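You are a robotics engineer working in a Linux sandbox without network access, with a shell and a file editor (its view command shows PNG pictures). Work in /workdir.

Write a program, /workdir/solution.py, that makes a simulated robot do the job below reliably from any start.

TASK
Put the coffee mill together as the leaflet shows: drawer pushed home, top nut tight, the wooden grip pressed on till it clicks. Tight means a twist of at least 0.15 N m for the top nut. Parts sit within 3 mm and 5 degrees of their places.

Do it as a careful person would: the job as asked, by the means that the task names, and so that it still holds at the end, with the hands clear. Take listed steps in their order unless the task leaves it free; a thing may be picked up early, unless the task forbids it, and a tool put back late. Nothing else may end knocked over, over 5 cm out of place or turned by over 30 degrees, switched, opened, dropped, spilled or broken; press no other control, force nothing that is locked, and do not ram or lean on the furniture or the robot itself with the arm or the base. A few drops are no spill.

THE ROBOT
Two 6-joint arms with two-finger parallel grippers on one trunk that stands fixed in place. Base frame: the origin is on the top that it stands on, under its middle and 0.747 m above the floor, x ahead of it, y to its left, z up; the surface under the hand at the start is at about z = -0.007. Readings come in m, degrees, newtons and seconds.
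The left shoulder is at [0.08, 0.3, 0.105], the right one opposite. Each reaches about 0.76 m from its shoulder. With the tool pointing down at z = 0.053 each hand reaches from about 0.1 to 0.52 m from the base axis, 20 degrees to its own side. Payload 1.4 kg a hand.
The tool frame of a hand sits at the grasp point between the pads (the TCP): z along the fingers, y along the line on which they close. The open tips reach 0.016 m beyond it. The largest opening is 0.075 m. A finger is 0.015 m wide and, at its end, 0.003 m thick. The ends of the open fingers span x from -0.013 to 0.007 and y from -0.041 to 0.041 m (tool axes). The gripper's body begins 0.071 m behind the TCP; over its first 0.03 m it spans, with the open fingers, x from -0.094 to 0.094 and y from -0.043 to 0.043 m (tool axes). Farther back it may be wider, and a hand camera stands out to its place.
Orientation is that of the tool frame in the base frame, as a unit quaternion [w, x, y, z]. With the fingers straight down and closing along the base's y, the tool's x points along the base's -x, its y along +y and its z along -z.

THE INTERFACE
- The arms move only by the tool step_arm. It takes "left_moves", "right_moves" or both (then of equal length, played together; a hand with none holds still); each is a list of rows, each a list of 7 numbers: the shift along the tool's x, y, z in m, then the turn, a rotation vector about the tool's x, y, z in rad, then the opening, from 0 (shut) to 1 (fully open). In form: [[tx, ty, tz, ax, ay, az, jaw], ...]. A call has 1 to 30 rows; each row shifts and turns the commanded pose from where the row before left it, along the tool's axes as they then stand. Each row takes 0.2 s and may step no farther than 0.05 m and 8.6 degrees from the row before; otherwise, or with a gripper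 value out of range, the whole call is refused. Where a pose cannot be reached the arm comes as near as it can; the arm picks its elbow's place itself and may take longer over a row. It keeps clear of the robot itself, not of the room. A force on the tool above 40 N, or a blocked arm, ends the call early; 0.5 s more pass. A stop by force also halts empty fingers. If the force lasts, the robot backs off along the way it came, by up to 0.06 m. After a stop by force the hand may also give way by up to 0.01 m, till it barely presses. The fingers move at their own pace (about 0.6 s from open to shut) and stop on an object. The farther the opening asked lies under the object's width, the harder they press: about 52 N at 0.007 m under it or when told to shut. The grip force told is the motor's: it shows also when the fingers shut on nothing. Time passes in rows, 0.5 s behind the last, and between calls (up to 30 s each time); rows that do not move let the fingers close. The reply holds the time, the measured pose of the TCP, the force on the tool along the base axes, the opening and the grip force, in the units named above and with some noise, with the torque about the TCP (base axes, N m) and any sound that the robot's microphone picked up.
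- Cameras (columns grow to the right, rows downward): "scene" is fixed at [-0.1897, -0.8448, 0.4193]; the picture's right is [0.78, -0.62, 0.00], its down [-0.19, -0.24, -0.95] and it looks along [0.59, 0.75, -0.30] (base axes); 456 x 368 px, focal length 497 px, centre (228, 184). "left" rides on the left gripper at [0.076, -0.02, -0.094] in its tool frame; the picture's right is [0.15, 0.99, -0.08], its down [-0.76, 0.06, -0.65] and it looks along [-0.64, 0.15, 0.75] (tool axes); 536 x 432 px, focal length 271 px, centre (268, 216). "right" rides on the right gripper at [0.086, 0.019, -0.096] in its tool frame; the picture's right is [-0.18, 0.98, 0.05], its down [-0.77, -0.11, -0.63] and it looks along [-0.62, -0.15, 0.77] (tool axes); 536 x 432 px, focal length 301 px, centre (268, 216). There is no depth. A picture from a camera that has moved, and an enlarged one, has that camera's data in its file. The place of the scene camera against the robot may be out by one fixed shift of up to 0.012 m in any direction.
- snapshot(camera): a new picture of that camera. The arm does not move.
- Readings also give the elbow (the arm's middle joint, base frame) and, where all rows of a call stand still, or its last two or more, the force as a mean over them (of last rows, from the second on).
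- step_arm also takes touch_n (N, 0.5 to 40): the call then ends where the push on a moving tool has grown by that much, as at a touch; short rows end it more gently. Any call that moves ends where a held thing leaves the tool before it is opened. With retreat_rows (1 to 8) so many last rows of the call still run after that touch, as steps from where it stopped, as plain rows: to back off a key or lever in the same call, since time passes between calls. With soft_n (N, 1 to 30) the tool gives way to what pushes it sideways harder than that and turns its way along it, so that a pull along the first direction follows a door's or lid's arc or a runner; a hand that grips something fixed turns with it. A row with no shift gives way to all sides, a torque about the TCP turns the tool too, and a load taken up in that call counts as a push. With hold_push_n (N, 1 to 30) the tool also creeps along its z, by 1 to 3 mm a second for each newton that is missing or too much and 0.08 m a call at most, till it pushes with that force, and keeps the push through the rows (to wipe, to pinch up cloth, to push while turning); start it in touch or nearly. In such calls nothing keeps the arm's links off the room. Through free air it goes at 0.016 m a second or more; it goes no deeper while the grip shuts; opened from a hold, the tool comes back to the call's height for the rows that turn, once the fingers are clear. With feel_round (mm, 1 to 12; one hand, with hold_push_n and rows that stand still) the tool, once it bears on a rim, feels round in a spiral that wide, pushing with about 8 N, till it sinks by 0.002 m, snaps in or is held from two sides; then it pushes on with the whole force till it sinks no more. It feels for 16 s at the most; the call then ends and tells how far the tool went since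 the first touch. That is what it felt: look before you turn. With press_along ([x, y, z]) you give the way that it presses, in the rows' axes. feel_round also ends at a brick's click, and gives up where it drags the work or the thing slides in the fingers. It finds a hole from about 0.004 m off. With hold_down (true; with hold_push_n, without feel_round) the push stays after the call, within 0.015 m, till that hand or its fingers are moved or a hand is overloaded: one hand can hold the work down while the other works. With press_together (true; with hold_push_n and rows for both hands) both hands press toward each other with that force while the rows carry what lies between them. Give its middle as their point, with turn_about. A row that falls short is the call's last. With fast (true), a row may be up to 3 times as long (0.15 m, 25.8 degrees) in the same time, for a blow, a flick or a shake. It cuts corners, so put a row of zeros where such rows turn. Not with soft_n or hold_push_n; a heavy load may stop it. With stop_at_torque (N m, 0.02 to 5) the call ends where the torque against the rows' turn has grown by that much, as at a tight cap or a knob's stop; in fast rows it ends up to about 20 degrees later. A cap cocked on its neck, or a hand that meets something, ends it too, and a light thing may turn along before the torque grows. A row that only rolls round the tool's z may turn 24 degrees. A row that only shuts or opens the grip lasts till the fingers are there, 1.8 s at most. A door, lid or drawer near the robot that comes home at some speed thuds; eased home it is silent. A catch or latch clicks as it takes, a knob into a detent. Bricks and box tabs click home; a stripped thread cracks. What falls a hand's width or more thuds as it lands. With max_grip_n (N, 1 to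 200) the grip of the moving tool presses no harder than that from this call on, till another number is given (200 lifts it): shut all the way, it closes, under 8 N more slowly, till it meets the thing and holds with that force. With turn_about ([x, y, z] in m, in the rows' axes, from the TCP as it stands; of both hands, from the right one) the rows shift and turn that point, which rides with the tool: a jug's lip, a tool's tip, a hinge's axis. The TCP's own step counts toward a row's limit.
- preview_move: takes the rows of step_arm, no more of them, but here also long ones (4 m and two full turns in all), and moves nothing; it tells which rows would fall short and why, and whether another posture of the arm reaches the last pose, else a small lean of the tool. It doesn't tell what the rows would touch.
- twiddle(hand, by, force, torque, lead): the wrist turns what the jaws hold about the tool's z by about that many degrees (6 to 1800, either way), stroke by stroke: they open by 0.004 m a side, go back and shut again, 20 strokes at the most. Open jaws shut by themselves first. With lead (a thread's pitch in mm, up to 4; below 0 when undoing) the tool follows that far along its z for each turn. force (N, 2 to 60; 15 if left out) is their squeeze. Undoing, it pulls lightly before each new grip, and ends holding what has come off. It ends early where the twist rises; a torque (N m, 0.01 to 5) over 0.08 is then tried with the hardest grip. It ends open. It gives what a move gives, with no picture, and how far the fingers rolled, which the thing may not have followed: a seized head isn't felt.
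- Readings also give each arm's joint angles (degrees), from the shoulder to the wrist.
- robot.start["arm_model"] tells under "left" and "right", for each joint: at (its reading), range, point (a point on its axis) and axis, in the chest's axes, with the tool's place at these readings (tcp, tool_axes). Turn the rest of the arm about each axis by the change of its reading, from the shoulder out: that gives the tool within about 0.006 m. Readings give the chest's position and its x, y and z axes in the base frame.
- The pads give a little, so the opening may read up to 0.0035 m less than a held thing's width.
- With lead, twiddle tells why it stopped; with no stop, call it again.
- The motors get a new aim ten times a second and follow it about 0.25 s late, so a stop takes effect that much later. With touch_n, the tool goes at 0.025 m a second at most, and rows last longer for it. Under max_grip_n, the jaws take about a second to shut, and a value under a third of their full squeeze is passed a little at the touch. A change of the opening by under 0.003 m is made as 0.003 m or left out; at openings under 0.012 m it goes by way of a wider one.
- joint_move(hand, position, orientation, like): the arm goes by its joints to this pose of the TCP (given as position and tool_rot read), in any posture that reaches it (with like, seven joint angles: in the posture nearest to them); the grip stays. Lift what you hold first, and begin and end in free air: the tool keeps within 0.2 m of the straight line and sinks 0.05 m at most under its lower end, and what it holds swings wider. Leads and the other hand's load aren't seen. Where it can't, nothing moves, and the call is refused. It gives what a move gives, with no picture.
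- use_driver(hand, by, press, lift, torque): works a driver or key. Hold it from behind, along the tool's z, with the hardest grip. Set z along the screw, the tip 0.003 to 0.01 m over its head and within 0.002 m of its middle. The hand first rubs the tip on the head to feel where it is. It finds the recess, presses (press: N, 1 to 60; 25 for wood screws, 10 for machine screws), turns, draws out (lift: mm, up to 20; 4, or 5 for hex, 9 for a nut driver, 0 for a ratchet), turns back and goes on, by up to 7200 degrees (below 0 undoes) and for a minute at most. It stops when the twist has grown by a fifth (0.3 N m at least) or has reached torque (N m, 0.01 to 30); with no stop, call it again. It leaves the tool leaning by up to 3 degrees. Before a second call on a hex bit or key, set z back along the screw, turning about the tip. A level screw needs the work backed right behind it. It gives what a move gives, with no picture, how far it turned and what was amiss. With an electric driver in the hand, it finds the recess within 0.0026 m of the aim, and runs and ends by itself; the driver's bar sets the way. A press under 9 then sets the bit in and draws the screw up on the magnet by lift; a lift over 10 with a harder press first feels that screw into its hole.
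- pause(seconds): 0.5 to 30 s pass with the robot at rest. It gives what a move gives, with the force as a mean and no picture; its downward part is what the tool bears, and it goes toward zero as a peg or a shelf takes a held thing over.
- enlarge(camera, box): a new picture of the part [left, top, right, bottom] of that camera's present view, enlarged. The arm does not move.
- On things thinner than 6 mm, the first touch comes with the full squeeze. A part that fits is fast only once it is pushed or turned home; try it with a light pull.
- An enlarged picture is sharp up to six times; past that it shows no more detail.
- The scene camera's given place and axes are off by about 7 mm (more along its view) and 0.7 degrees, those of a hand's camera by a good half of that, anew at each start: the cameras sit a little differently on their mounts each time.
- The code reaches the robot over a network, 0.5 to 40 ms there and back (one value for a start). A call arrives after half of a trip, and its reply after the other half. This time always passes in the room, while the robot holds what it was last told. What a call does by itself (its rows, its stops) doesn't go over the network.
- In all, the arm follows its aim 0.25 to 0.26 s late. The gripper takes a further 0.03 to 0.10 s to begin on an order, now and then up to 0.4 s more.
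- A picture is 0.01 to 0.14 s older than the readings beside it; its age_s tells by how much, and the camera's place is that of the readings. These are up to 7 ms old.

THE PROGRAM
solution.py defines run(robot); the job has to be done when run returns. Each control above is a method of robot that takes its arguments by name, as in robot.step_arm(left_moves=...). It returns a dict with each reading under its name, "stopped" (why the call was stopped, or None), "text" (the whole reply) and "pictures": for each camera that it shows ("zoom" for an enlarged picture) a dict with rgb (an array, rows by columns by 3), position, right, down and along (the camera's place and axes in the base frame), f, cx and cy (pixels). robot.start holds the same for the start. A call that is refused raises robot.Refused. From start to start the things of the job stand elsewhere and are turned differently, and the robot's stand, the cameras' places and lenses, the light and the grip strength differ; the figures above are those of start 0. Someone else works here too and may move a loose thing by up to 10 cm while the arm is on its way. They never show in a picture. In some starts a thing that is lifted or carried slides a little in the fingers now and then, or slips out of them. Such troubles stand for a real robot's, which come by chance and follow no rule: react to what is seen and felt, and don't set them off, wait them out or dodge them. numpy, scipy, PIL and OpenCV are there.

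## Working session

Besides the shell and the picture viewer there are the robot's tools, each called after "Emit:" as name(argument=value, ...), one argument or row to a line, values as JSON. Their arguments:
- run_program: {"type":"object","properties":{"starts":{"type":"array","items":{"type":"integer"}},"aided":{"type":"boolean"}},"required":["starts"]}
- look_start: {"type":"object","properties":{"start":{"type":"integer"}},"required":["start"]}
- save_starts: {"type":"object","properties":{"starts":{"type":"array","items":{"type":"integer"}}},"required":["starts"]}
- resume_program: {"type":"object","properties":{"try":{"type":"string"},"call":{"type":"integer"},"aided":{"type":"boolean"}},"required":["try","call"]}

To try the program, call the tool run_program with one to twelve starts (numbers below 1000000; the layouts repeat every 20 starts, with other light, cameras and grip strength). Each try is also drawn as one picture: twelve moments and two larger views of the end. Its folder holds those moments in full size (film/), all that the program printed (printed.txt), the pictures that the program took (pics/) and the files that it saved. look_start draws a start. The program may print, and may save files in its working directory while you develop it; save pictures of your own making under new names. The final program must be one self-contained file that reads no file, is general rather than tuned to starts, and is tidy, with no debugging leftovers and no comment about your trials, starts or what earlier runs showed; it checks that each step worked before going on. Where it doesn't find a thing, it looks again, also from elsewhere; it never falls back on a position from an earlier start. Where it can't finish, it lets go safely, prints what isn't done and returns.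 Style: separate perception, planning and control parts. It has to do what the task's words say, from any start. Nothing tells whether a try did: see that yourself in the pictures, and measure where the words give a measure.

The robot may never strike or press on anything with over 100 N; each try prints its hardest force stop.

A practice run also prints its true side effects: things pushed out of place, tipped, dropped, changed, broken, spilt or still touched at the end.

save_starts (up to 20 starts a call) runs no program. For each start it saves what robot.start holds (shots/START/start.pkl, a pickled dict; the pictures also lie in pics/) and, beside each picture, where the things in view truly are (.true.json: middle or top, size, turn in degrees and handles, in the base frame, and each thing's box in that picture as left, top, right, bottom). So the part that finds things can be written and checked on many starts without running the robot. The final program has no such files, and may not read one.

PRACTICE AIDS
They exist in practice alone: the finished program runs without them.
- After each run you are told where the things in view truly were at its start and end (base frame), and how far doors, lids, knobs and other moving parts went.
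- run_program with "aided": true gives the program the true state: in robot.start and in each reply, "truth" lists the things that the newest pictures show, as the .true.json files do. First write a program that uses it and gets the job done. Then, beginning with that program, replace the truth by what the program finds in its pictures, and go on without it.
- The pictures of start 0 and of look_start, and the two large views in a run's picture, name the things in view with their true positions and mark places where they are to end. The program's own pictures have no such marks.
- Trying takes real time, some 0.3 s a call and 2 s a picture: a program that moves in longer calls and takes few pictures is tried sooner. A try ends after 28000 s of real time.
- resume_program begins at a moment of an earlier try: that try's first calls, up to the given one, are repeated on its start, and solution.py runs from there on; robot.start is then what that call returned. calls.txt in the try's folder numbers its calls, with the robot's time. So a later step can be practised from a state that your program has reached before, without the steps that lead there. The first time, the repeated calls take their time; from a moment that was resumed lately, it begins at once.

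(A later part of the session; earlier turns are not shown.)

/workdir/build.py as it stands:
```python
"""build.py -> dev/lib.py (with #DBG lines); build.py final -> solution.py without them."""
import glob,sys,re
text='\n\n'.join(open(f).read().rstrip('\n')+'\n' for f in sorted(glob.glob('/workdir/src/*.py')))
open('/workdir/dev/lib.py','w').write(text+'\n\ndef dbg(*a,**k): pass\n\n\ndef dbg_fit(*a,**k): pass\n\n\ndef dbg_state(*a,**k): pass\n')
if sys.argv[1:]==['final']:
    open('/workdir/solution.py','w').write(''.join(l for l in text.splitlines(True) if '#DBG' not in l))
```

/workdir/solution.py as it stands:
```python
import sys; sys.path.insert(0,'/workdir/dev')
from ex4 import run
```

View /workdir/tmp/m.png

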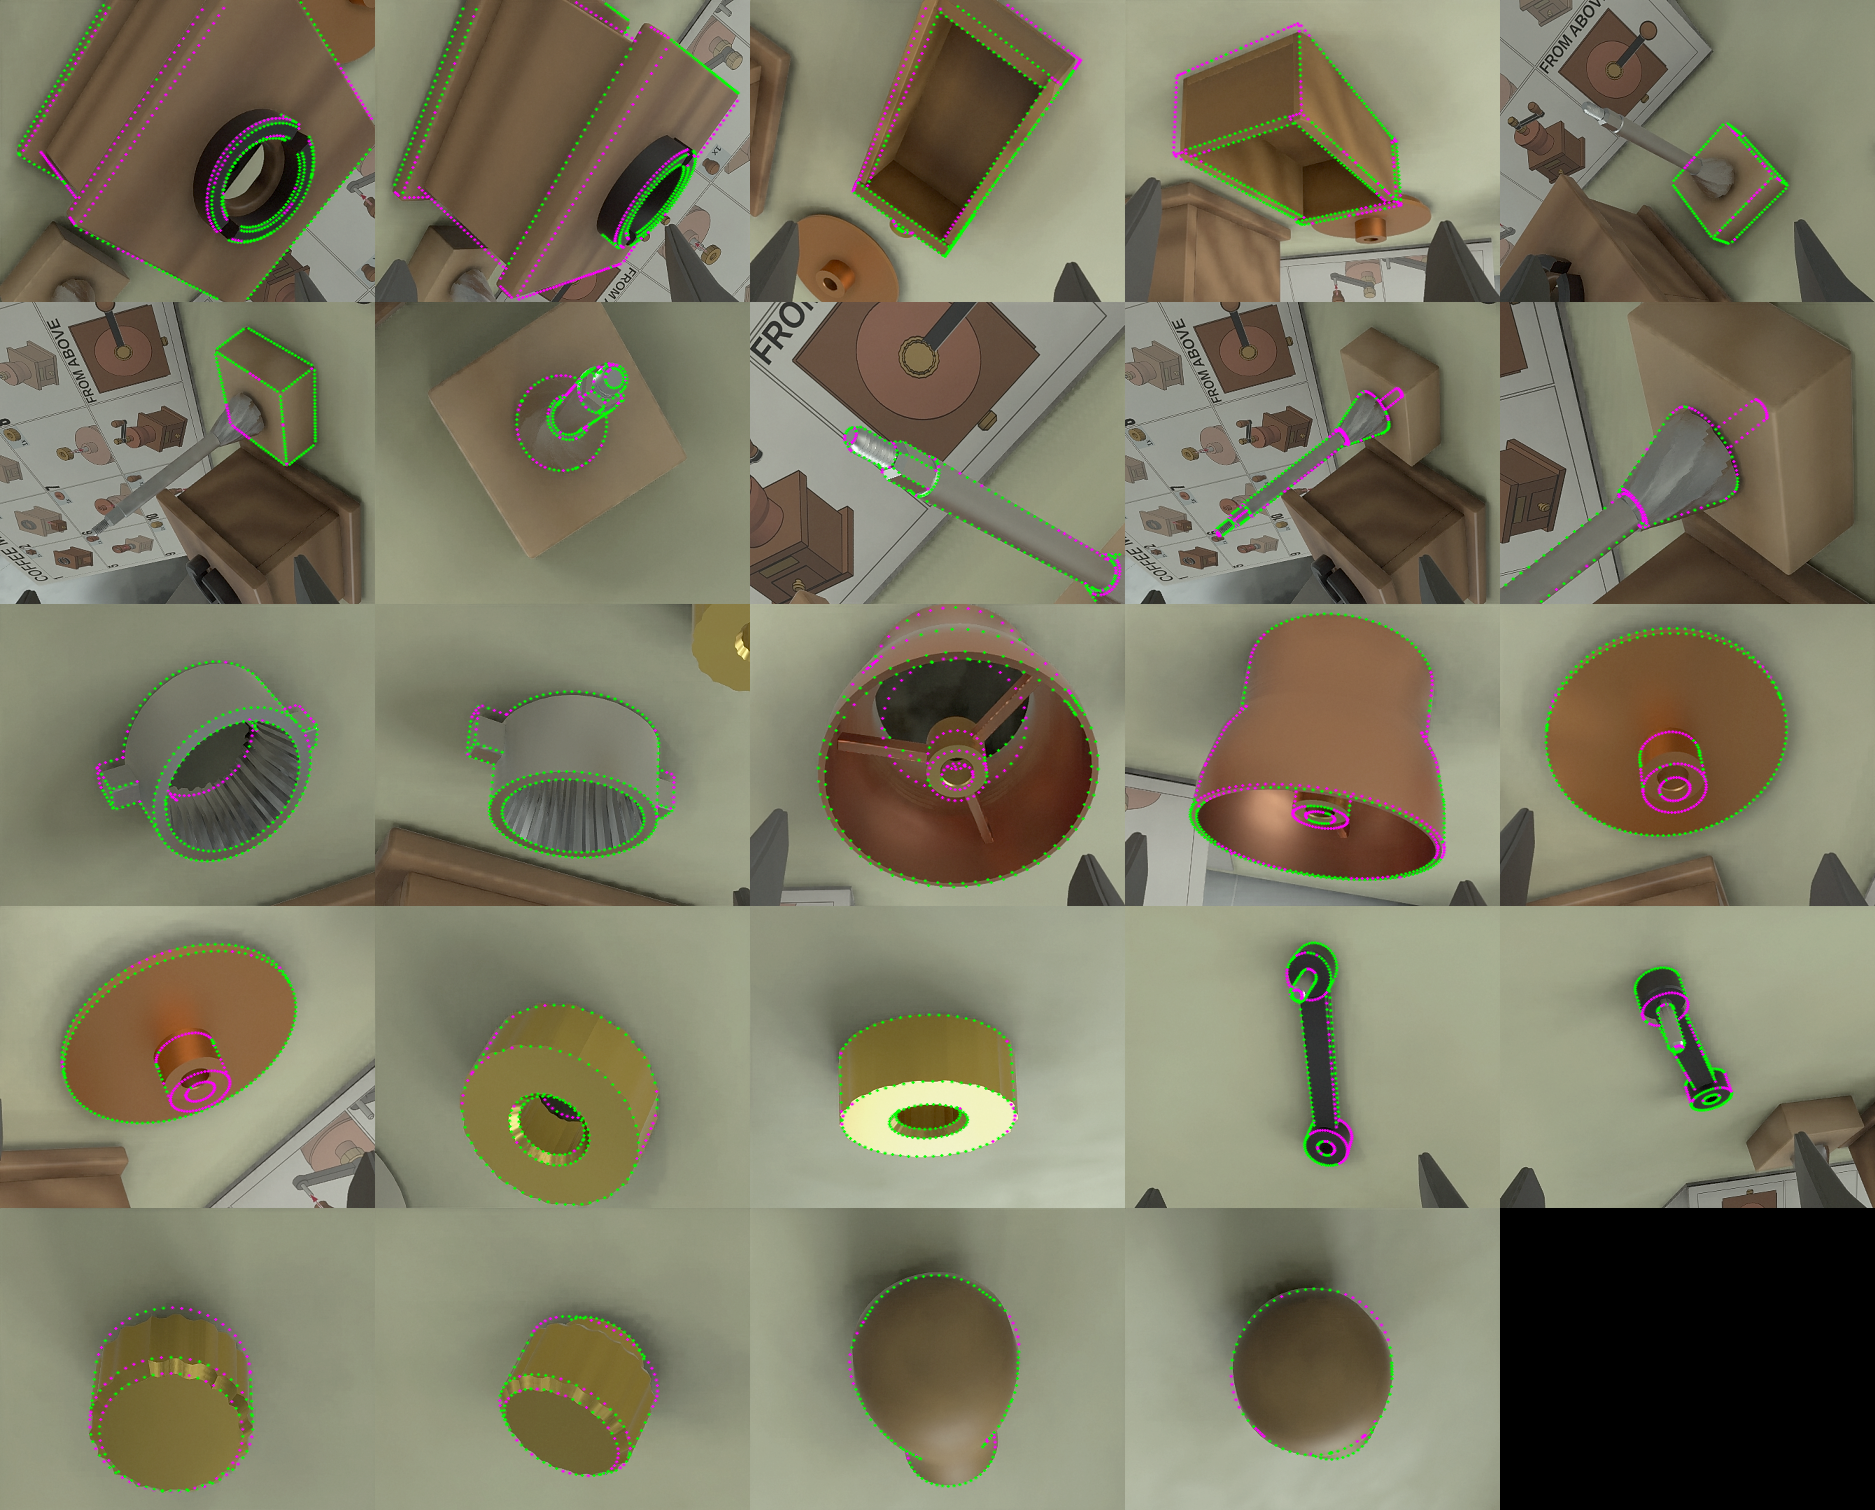

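```bash
cd /workdir && ls && wc -l src/* dev/* && cat build.py py
```

```text
build.py
dev
pics
py
runs
shots
solution.py
src
start0
tmp
     16 src/00_head.py
    155 src/10_geometry.py
    172 src/20_solids.py
     39 src/21_shapes.py
     10 src/22_gripper.py
    211 src/30_calibration.py
    201 src/32_fit.py
      0 dev/__pycache__
     67 dev/ba0.py
     29 dev/draw.py
     42 dev/ex1.py
     63 dev/ex2.py
     37 dev/ex3.py
     30 dev/ex4.py
     43 dev/kin.py
    825 dev/lib.py
     19 dev/logs.py
   1959 totalwc: dev/__pycache__: Is a directory
```

```bash
cd /workdir && cat src/00_head.py src/10_geometry.py src/20_solids.py src/21_shapes.py src/22_gripper.py
```

```text
"""Assembles the coffee mill with two soft arms and their hand cameras."""

import itertools
from dataclasses import dataclass, field

import cv2
import numpy as np
from numpy.linalg import norm
from scipy import ndimage, sparse
from scipy.sparse.csgraph import connected_components
from scipy.spatial import ConvexHull
from scipy.spatial.transform import Rotation


class Trouble(Exception):
    """A step can't be done, or didn't work."""
# ---------------------------------------------------------------------------
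# Geometry and kinematics
# ---------------------------------------------------------------------------

DEG = np.pi / 180
MM = 1e-3
UP = np.array([0.0, 0.0, 1.0])
SIDES = {"left": 1.0, "right": -1.0}


def turn(axis, angle):
    """Homogeneous rotation(s) about the x (0), y (1) or z (2) axis."""
    angle = np.asarray(angle, float)
    out = np.zeros(angle.shape + (4, 4))
    i, j = (axis + 1) % 3, (axis + 2) % 3
    out[..., axis, axis] = out[..., 3, 3] = 1
    out[..., i, i] = out[..., j, j] = np.cos(angle)
    out[..., j, i] = np.sin(angle)
    out[..., i, j] = -out[..., j, i]
    return out


def shift(offset):
    """Homogeneous translation(s)."""
    offset = np.asarray(offset, float)
    out = np.broadcast_to(np.eye(4), offset.shape[:-1] + (4, 4)).copy()
    out[..., :3, 3] = offset
    return out


def lifted(pose, height):
    return shift(np.multiply.outer(height, UP)) @ pose


def inverse(pose):
    out = np.zeros_like(pose)
    out[..., :3, :3] = np.swapaxes(pose[..., :3, :3], -1, -2)
    out[..., :3, 3:] = -out[..., :3, :3] @ pose[..., :3, 3:]
    out[..., 3, 3] = 1
    return out


def apply(pose, points):
    """Points (n, 3) or one point, carried by one pose or a stack of poses."""
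    points = np.asarray(points, float)
    if points.ndim == 1:
        return pose[..., :3, :3] @ points + pose[..., :3, 3]
    return points @ np.swapaxes(pose[..., :3, :3], -1, -2) + pose[..., None, :3, 3]


def from_twist(twist):
    """Pose from a shift and a rotation vector."""
    out = shift(twist[:3])
    out[:3, :3] = cv2.Rodrigues(np.array(twist[3:6], float))[0]
    return out


def to_twist(pose):
    return np.r_[pose[:3, 3], Rotation.from_matrix(pose[:3, :3]).as_rotvec()]


def unit(vector):
    return vector / np.maximum(norm(vector, axis=-1, keepdims=True), 1e-12)


def wrap(angle, period=2 * np.pi):
    return (angle + period / 2) % period - period / 2


def heading(vector):
    return np.arctan2(vector[..., 1], vector[..., 0])


def lean(pose):
    """Angle between a pose's z axis and the vertical."""
    return np.arccos(np.clip(pose[..., 2, 2], -1, 1))


def aligned(pose, axis):
    """The pose turned the shortest way, about its origin, till its z axis is `axis`."""
    cross = np.cross(pose[:3, 2], axis)
    angle = np.arctan2(norm(cross), pose[:3, 2] @ axis)
    out = pose.copy()
    out[:3, :3] = cv2.Rodrigues(unit(cross) * angle)[0] @ pose[:3, :3]
    return out


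def between(start, end, count):
    """Poses along the straight way from start (left out) to end."""
    twist = to_twist(inverse(start) @ end)
    return np.array([start @ from_twist(twist * k / count) for k in range(1, count + 1)])


UPPER_ARM, FOREARM, FOREARM_BEND = 0.264, np.hypot(0.245, 0.06), np.arctan2(0.06, 0.245)
SHOULDER_OFFSET, WRIST_LINK = 0.02, 0.074
WRIST_TO_TCP = np.array([0.044, 0.0, 0.1663])
JOINT_MIN = np.array([-148, -88, 2, -88, -88, -118]) * DEG
JOINT_MAX = np.array([148, 118, 175, 88, 88, 118]) * DEG


def arm_base(side):
    return np.array([0.06, 0.3 * SIDES[side], 0.105])


def arm_points(side, q):
    """Shoulder, elbow, forearm end and wrist centre for joint angles (..., 6)."""
    pitch = np.stack([q[..., 1] * 0 + np.pi / 2, q[..., 1], q[..., 1] + q[..., 2] - FOREARM_BEND,
                      q[..., 1:4].sum(-1)], -1)
    lengths = np.array([SHOULDER_OFFSET, UPPER_ARM, FOREARM, WRIST_LINK])
    out, up = np.cumsum(lengths * np.sin(pitch), -1), np.cumsum(lengths * np.cos(pitch), -1)
    return arm_base(side) + np.stack([out * np.cos(q[..., :1]), out * np.sin(q[..., :1]), up], -1)


def tool_pose(side, q):
    """Forward kinematics; both arms use the same joint senses here."""
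    return (shift(arm_points(side, q)[..., 3, :]) @ turn(2, q[..., 0]) @ turn(1, q[..., 1:4].sum(-1))
            @ turn(0, q[..., 4]) @ turn(2, q[..., 5]) @ shift(WRIST_TO_TCP))


def joints_for(side, pose):
    """Inverse kinematics, elbow up; NaN where the pose is out of reach."""
    wrist = apply(pose, -WRIST_TO_TCP) - arm_base(side)
    yaw = heading(wrist)
    local = turn(2, -yaw) @ pose
    pitch = np.arctan2(local[..., 0, 2], local[..., 2, 2]) % (2 * np.pi)
    out = np.hypot(wrist[..., 0], wrist[..., 1]) - SHOULDER_OFFSET - WRIST_LINK * np.sin(pitch)
    up = wrist[..., 2] - WRIST_LINK * np.cos(pitch)
    cosine = (out ** 2 + up ** 2 - UPPER_ARM ** 2 - FOREARM ** 2) / (2 * UPPER_ARM * FOREARM)
    bend = np.arccos(np.where(np.abs(cosine) < 0.985, cosine, np.nan))
    shoulder = np.arctan2(out, up) - np.arctan2(FOREARM * np.sin(bend), UPPER_ARM + FOREARM * cosine)
    elbow = bend + FOREARM_BEND
    return np.stack([yaw, shoulder, elbow, pitch - shoulder - elbow,
                     -np.arcsin(np.clip(local[..., 1, 2], -1, 1)),
                     np.arctan2(local[..., 1, 0], local[..., 1, 1])], -1)


def jacobian(side, q, point):
    """Velocity of a point that rides on the tool, and the tool's spin, per joint (base axes)."""
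    shoulder, elbow, forearm, wrist = arm_points(side, q)
    frame = turn(2, q[0]) @ turn(1, q[1:4].sum())
    axes = np.array([UP, frame[:3, 1], frame[:3, 1], frame[:3, 1], frame[:3, 0],
                     (frame @ turn(0, q[4]))[:3, 2]])
    origins = np.array([arm_base(side), shoulder, elbow, forearm, wrist, wrist])
    return np.vstack([np.cross(axes, point - origins).T, axes.T])


def gravity_torques(side, q):
    """Rough torque that the arm's own weight puts on each joint."""
    points = arm_points(side, q)
    middles = (points[1:] + points[:-1]) / 2
    hand = apply(tool_pose(side, q), [-0.04, 0, -0.11])
    torques = np.zeros(6)
    for last, (point, mass) in enumerate(zip([*middles, points[3], hand], [1.2, 0.9, 0.45, 0.35, 0.7]), 2):
        torques[:last] -= 9.81 * mass * jacobian(side, q, point)[2, :last]
    return torques
# ---------------------------------------------------------------------------
# Shape models
#
# A solid gives its signed distance and samples of its edges. A sample is a row
# of: point, tangent, the normals of the two faces that meet there, whether the
# edge shows even when it isn't the outline, and its rounding radius.
# ---------------------------------------------------------------------------

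def edge_rows(points, tangent, first, second, sharp, rounding=0.0):
    rows = np.zeros((len(points), 14))
    for at, values in zip((0, 3, 6, 9), (points, tangent, first, second)):
        rows[:, at:at + 3] = values
    rows[:, 12], rows[:, 13] = sharp, rounding
    return rows


def spaced(start, end):
    """Sample points on a line; long lines get them more thinly."""
    count = int(1.1 * (norm(end - start) / MM) ** 0.75 + 0.63)
    return start + np.outer((np.arange(count) + 0.5) / max(count, 1), end - start)


class Convex:
    """The convex hull of some corners (mm), optionally with rounded edges."""

    def __init__(self, corners, rounding=0.0):
        self.corners, self.rounding = np.array(corners, float) * MM, rounding * MM
        hull = ConvexHull(self.corners)
        self.planes = hull.equations[np.unique(hull.equations.round(7) + 0.0, axis=0, return_index=True)[1]]
        touching = np.abs(self.corners @ self.planes[:, :3].T + self.planes[:, 3]) < 1e-7
        rows = []
        for i, j in itertools.combinations(range(len(self.corners)), 2):
            normals = self.planes[touching[i] & touching[j], :3]
            if len(normals) == 2:
                start, end = self.corners[[i, j]]
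                rows.append(edge_rows(spaced(start, end), unit(end - start), *normals,
                                      normals[0] @ normals[1] < 0.8, self.rounding))
        self.edges = np.vstack(rows)

    def distance(self, points):
        return (points @ self.planes[:, :3].T + self.planes[:, 3]).max(-1) - self.rounding


class Block(Convex):
    """A box over three ranges (mm)."""

    def __init__(self, x, y, z, rounding=0.0):
        ranges = [(min(r) + rounding, max(r) - rounding) for r in (x, y, z)]
        super().__init__(list(itertools.product(*ranges)), rounding)
        self.middle, self.half = self.corners.mean(0), np.ptp(self.corners, axis=0) / 2

    def distance(self, points):
        beyond = np.abs(points - self.middle) - self.half
        return norm(np.maximum(beyond, 0), axis=-1) + np.minimum(beyond.max(-1), 0) - self.rounding


class Lathe:
    """A turned solid; its profile of (radius, height) in mm runs counter-clockwise."""
    FACETS = 72

    def __init__(self, profile, at=(0, 0, 0), tip=0.0, slot=None):
        self.profile = np.array(profile, float) * MM
        self.frame = shift(np.array(at) * MM) @ turn(0, tip)
        self.slot = slot
        self.steps = np.roll(self.profile, -1, 0) - self.profile
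        normals = unit(self.steps)[:, ::-1] * [1, -1]
        rows = []
        for k, (corner, step) in enumerate(zip(self.profile, self.steps)):
            if corner[0] > 0:
                count = 4 * int(4.3 * (corner[0] / MM) ** 0.5)
                angles = (np.arange(count) + 0.5) * 2 * np.pi / count
                rows.append(edge_rows(self.spin(corner, angles), self.spin((1, 0), angles + np.pi / 2),
                                      self.spin(normals[k - 1], angles), self.spin(normals[k], angles),
                                      normals[k - 1] @ normals[k] < 0.8))
            angles, half = np.arange(self.FACETS) * 2 * np.pi / self.FACETS, np.pi / self.FACETS
            for point in spaced(corner, corner + step):
                if point[0] > 0 and abs(normals[k, 0]) > 0.1:
                    rows.append(edge_rows(self.spin(point, angles), self.spin(unit(step), angles),
                                          self.spin(normals[k], angles - half),
                                          self.spin(normals[k], angles + half), False))
        self.edges = moved_edges(self.frame, np.vstack(rows))
        if slot:
            self.edges = self.edges[np.abs(self.edges[:, 1]) > slot * MM]

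    @staticmethod
    def spin(point, angles):
        return np.c_[point[0] * np.cos(angles), point[0] * np.sin(angles), np.full(len(angles), point[1])]

    def distance(self, points):
        local = (points - self.frame[:3, 3]) @ self.frame[:3, :3]
        r = np.hypot(local[..., 0], local[..., 1])[..., None] - self.profile[:, 0]
        z = local[..., 2:] - self.profile[:, 1]
        dr, dz = self.steps.T
        along = np.clip((r * dr + z * dz) / (dr ** 2 + dz ** 2), 0, 1)
        on_axis = (self.profile[:, 0] == 0) & (dr == 0)
        size = np.sqrt(((r - along * dr) ** 2 + (z - along * dz) ** 2 + on_axis).min(-1))
        crossings = ((z >= 0) != (z >= dz)) & ((z * dr - r * dz) * dz > 0)
        signed = np.where(crossings.sum(-1) % 2, -size, size)
        return np.maximum(signed, self.slot * MM - np.abs(local[..., 1])) if self.slot else signed


def moved_edges(pose, edges):
    out = edges.copy()
    out[:, :12] = (edges[:, :12].reshape(-1, 3) @ pose[:3, :3].T).reshape(-1, 12)
    out[:, :3] += pose[:3, 3]
    return out


def hexagon(across, heights):
    """Corners of a hexagon with flats toward +x and -x, at each of the heights."""
    angles = (np.arange(6) + 0.5) * np.pi / 3
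    return [(across / 3 ** 0.5 * np.cos(a), across / 3 ** 0.5 * np.sin(a), z) for z in heights for a in angles]


class Shape:
    """A union of solids."""

    def __init__(self, *solids):
        self.solids = solids
        kept = []
        for solid in solids:
            edges = solid.edges
            probe = edges[:, :3] + unit(edges[:, 6:9] + edges[:, 9:12]) * (edges[:, 13:] + 0.3 * MM)
            exposed = np.ones(len(edges), bool)
            for other in solids:
                if other is not solid:
                    exposed &= other.distance(probe) > 0.27 * MM
            kept.append(edges[exposed])
        self.edges = np.vstack(kept)
        self.low = (self.edges[:, :3] - self.edges[:, 13:]).min(0)
        self.high = (self.edges[:, :3] + self.edges[:, 13:]).max(0)

    def distance(self, points):
        return np.min([solid.distance(points) for solid in self.solids], axis=0)


@dataclass(eq=False)
class Body:
    """A shape at some pose and scale."""
    shape: Shape
    pose: np.ndarray
    scale: float = 1.0

    def at(self, pose):
        return Body(self.shape, pose, self.scale)

    def point(self, local_mm):
        return apply(self.pose, np.array(local_mm, float) * MM * self.scale)

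    def corners(self):
        return apply(self.pose, np.array(list(itertools.product(*zip(self.shape.low, self.shape.high)))) * self.scale)

    def distance(self, points):
        return self.shape.distance((points - self.pose[:3, 3]) @ self.pose[:3, :3] / self.scale) * self.scale

    def hides(self, points, eye):
        """Which of the points this body hides from the eye."""
        start = apply(inverse(self.pose), points) / self.scale
        way = apply(inverse(self.pose), eye) / self.scale - start
        length, way = norm(way, axis=1), unit(way) + 1e-12
        low, high = (self.shape.low - start) / way, (self.shape.high - start) / way
        gone = np.maximum(np.minimum(low, high).max(1), 0)
        end = np.minimum(np.maximum(low, high).min(1), length)
        hidden, live = np.zeros(len(points), bool), np.flatnonzero(gone < end)
        for count in range(45):
            if not len(live):
                break
            free = self.shape.distance(start[live] + gone[live, None] * way[live])
            hidden[live] = free < 0
            gone[live] += np.maximum(free, (0.6 + 0.08 * count) * MM)
            live = live[(free >= 0) & (gone[live] < end[live])]
        return hidden
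SHAPES = {
    "mill": Shape(
        Block((-63, 63), (-62, 62), (0, 8.1), 2),
        Block((-61, 61), (-60, 60), (78, 91), 2),
        Block((-55, -29.5), (-54, 54), (8.1, 78)),
        Block((29.5, 55), (-54, 54), (8.1, 78)),
        Block((-29.5, 29.5), (-54, -44), (45, 78)),
        Block((-29.5, 29.5), (44, 54), (8.1, 78)),
        Lathe([(21.1, 91), (29.3, 91), (29.3, 101.5), (27.8, 103), (22.6, 103), (21.1, 101.5)], slot=4.5)),
    "drawer": Shape(
        Block((-28.5, 28.5), (0, 7), (0, 35)),
        Block((-28, -23), (7, 99), (0, 34)),
        Block((23, 28), (7, 99), (0, 34)),
        Block((-23, 23), (94, 99), (0, 33.5)),
        Block((-23, 23), (7, 94), (0, 4)),
        Lathe([(0, 0), (3, 0), (3, 5), (7.5, 8), (7.5, 12), (4.5, 15), (0, 15)], (0, 0, 17.5), np.pi / 2)),
    "holder": Shape(Block((-28.6, 28.6), (-28.6, 28.6), (0, 24.7), 1.5)),
    "shaft": Shape(
        Lathe([(0, 0), (3, 0), (3, 19.5), (13.2, 19.5), (13.2, 22), (5.8, 45), (4.5, 45), (4.5, 118), (0, 118)]),
        Convex(hexagon(7.5, (118, 127)) + hexagon(5.5, (129.5,))),
        Lathe([(0, 129.5), (2.6, 129.5), (2.6, 138.2), (1.7, 140), (0, 140)])),
    "ring": Shape(
        Lathe([(15, 0), (20.5, 0), (20.5, 21), (17.4, 21), (13, 8)]),
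        Block((20, 27.5), (-2.9, 2.9), (0.5, 11)),
        Block((-27.5, -20), (-2.9, 2.9), (0.5, 11))),
    "hopper": Shape(
        Lathe([(30.5, 0), (33, 0), (33, 24), (38, 33), (41.5, 46), (43, 61), (41, 61), (39.5, 46), (36, 34),
               (26, 24), (30.5, 22)]),
        Lathe([(5.1, 40), (9.6, 40), (9.6, 52), (5.1, 52)])),
    "lid": Shape(Lathe([(5.3, 0), (43.5, 0), (43.5, 3), (11, 5), (11, 22), (5.3, 22)])),
    "collar": Shape(Lathe([(5.1, 0), (13.7, 0), (13.7, 10.6), (6.2, 10.6), (5.1, 9.5)])),
    "crank": Shape(
        Lathe([(4.3, 0), (10.8, 0), (10.8, 11), (4.3, 11)]),
        Block((9, 74), (-5.6, 5.6), (2.5, 8.5), 0.8),
        Lathe([(0, 0), (8.4, 0), (8.4, 10.9), (2.9, 10.9), (2.9, 26), (1.8, 27.6), (0, 27.6)], (80, 0, 0))),
    "nut": Shape(Lathe([(0, 0), (8, 0), (8, 4), (11.9, 4), (11.9, 16.6), (10.4, 18.2), (0, 18.2)])),
    "grip": Shape(Lathe([(0, 0), (8.1, 0), (7.6, 6), (11.2, 14), (13, 19.5), (13.5, 26), (10.3, 31.5), (5, 35),
                         (0, 35)])),
}
FINGER = [(7, 0, 16), (-3, 0, 16), (7, 3, 16), (-3, 3, 16), (7, 0, -56), (7, 20, -56), (-68, 0, -56), (-68, 20, -56)]
FINGERS = [Shape(Convex(np.array(FINGER) * [1, sign, 1])) for sign in (1, -1)]
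PALM = Shape(Block((-95, 8), (-62, 62), (-90, -56)))
MOTOR = Shape(Lathe([(0, -200), (29, -200), (29, -90), (0, -90)], (-44, 0, 0)))


def gripper_bodies(tool, gap):
    """The two fingers, the palm and the motor of a gripper."""
    fingers = [Body(shape, tool @ shift([0, sign * gap / 2, 0])) for shape, sign in zip(FINGERS, (1, -1))]
    return fingers + [Body(PALM, tool), Body(MOTOR, tool)]
```

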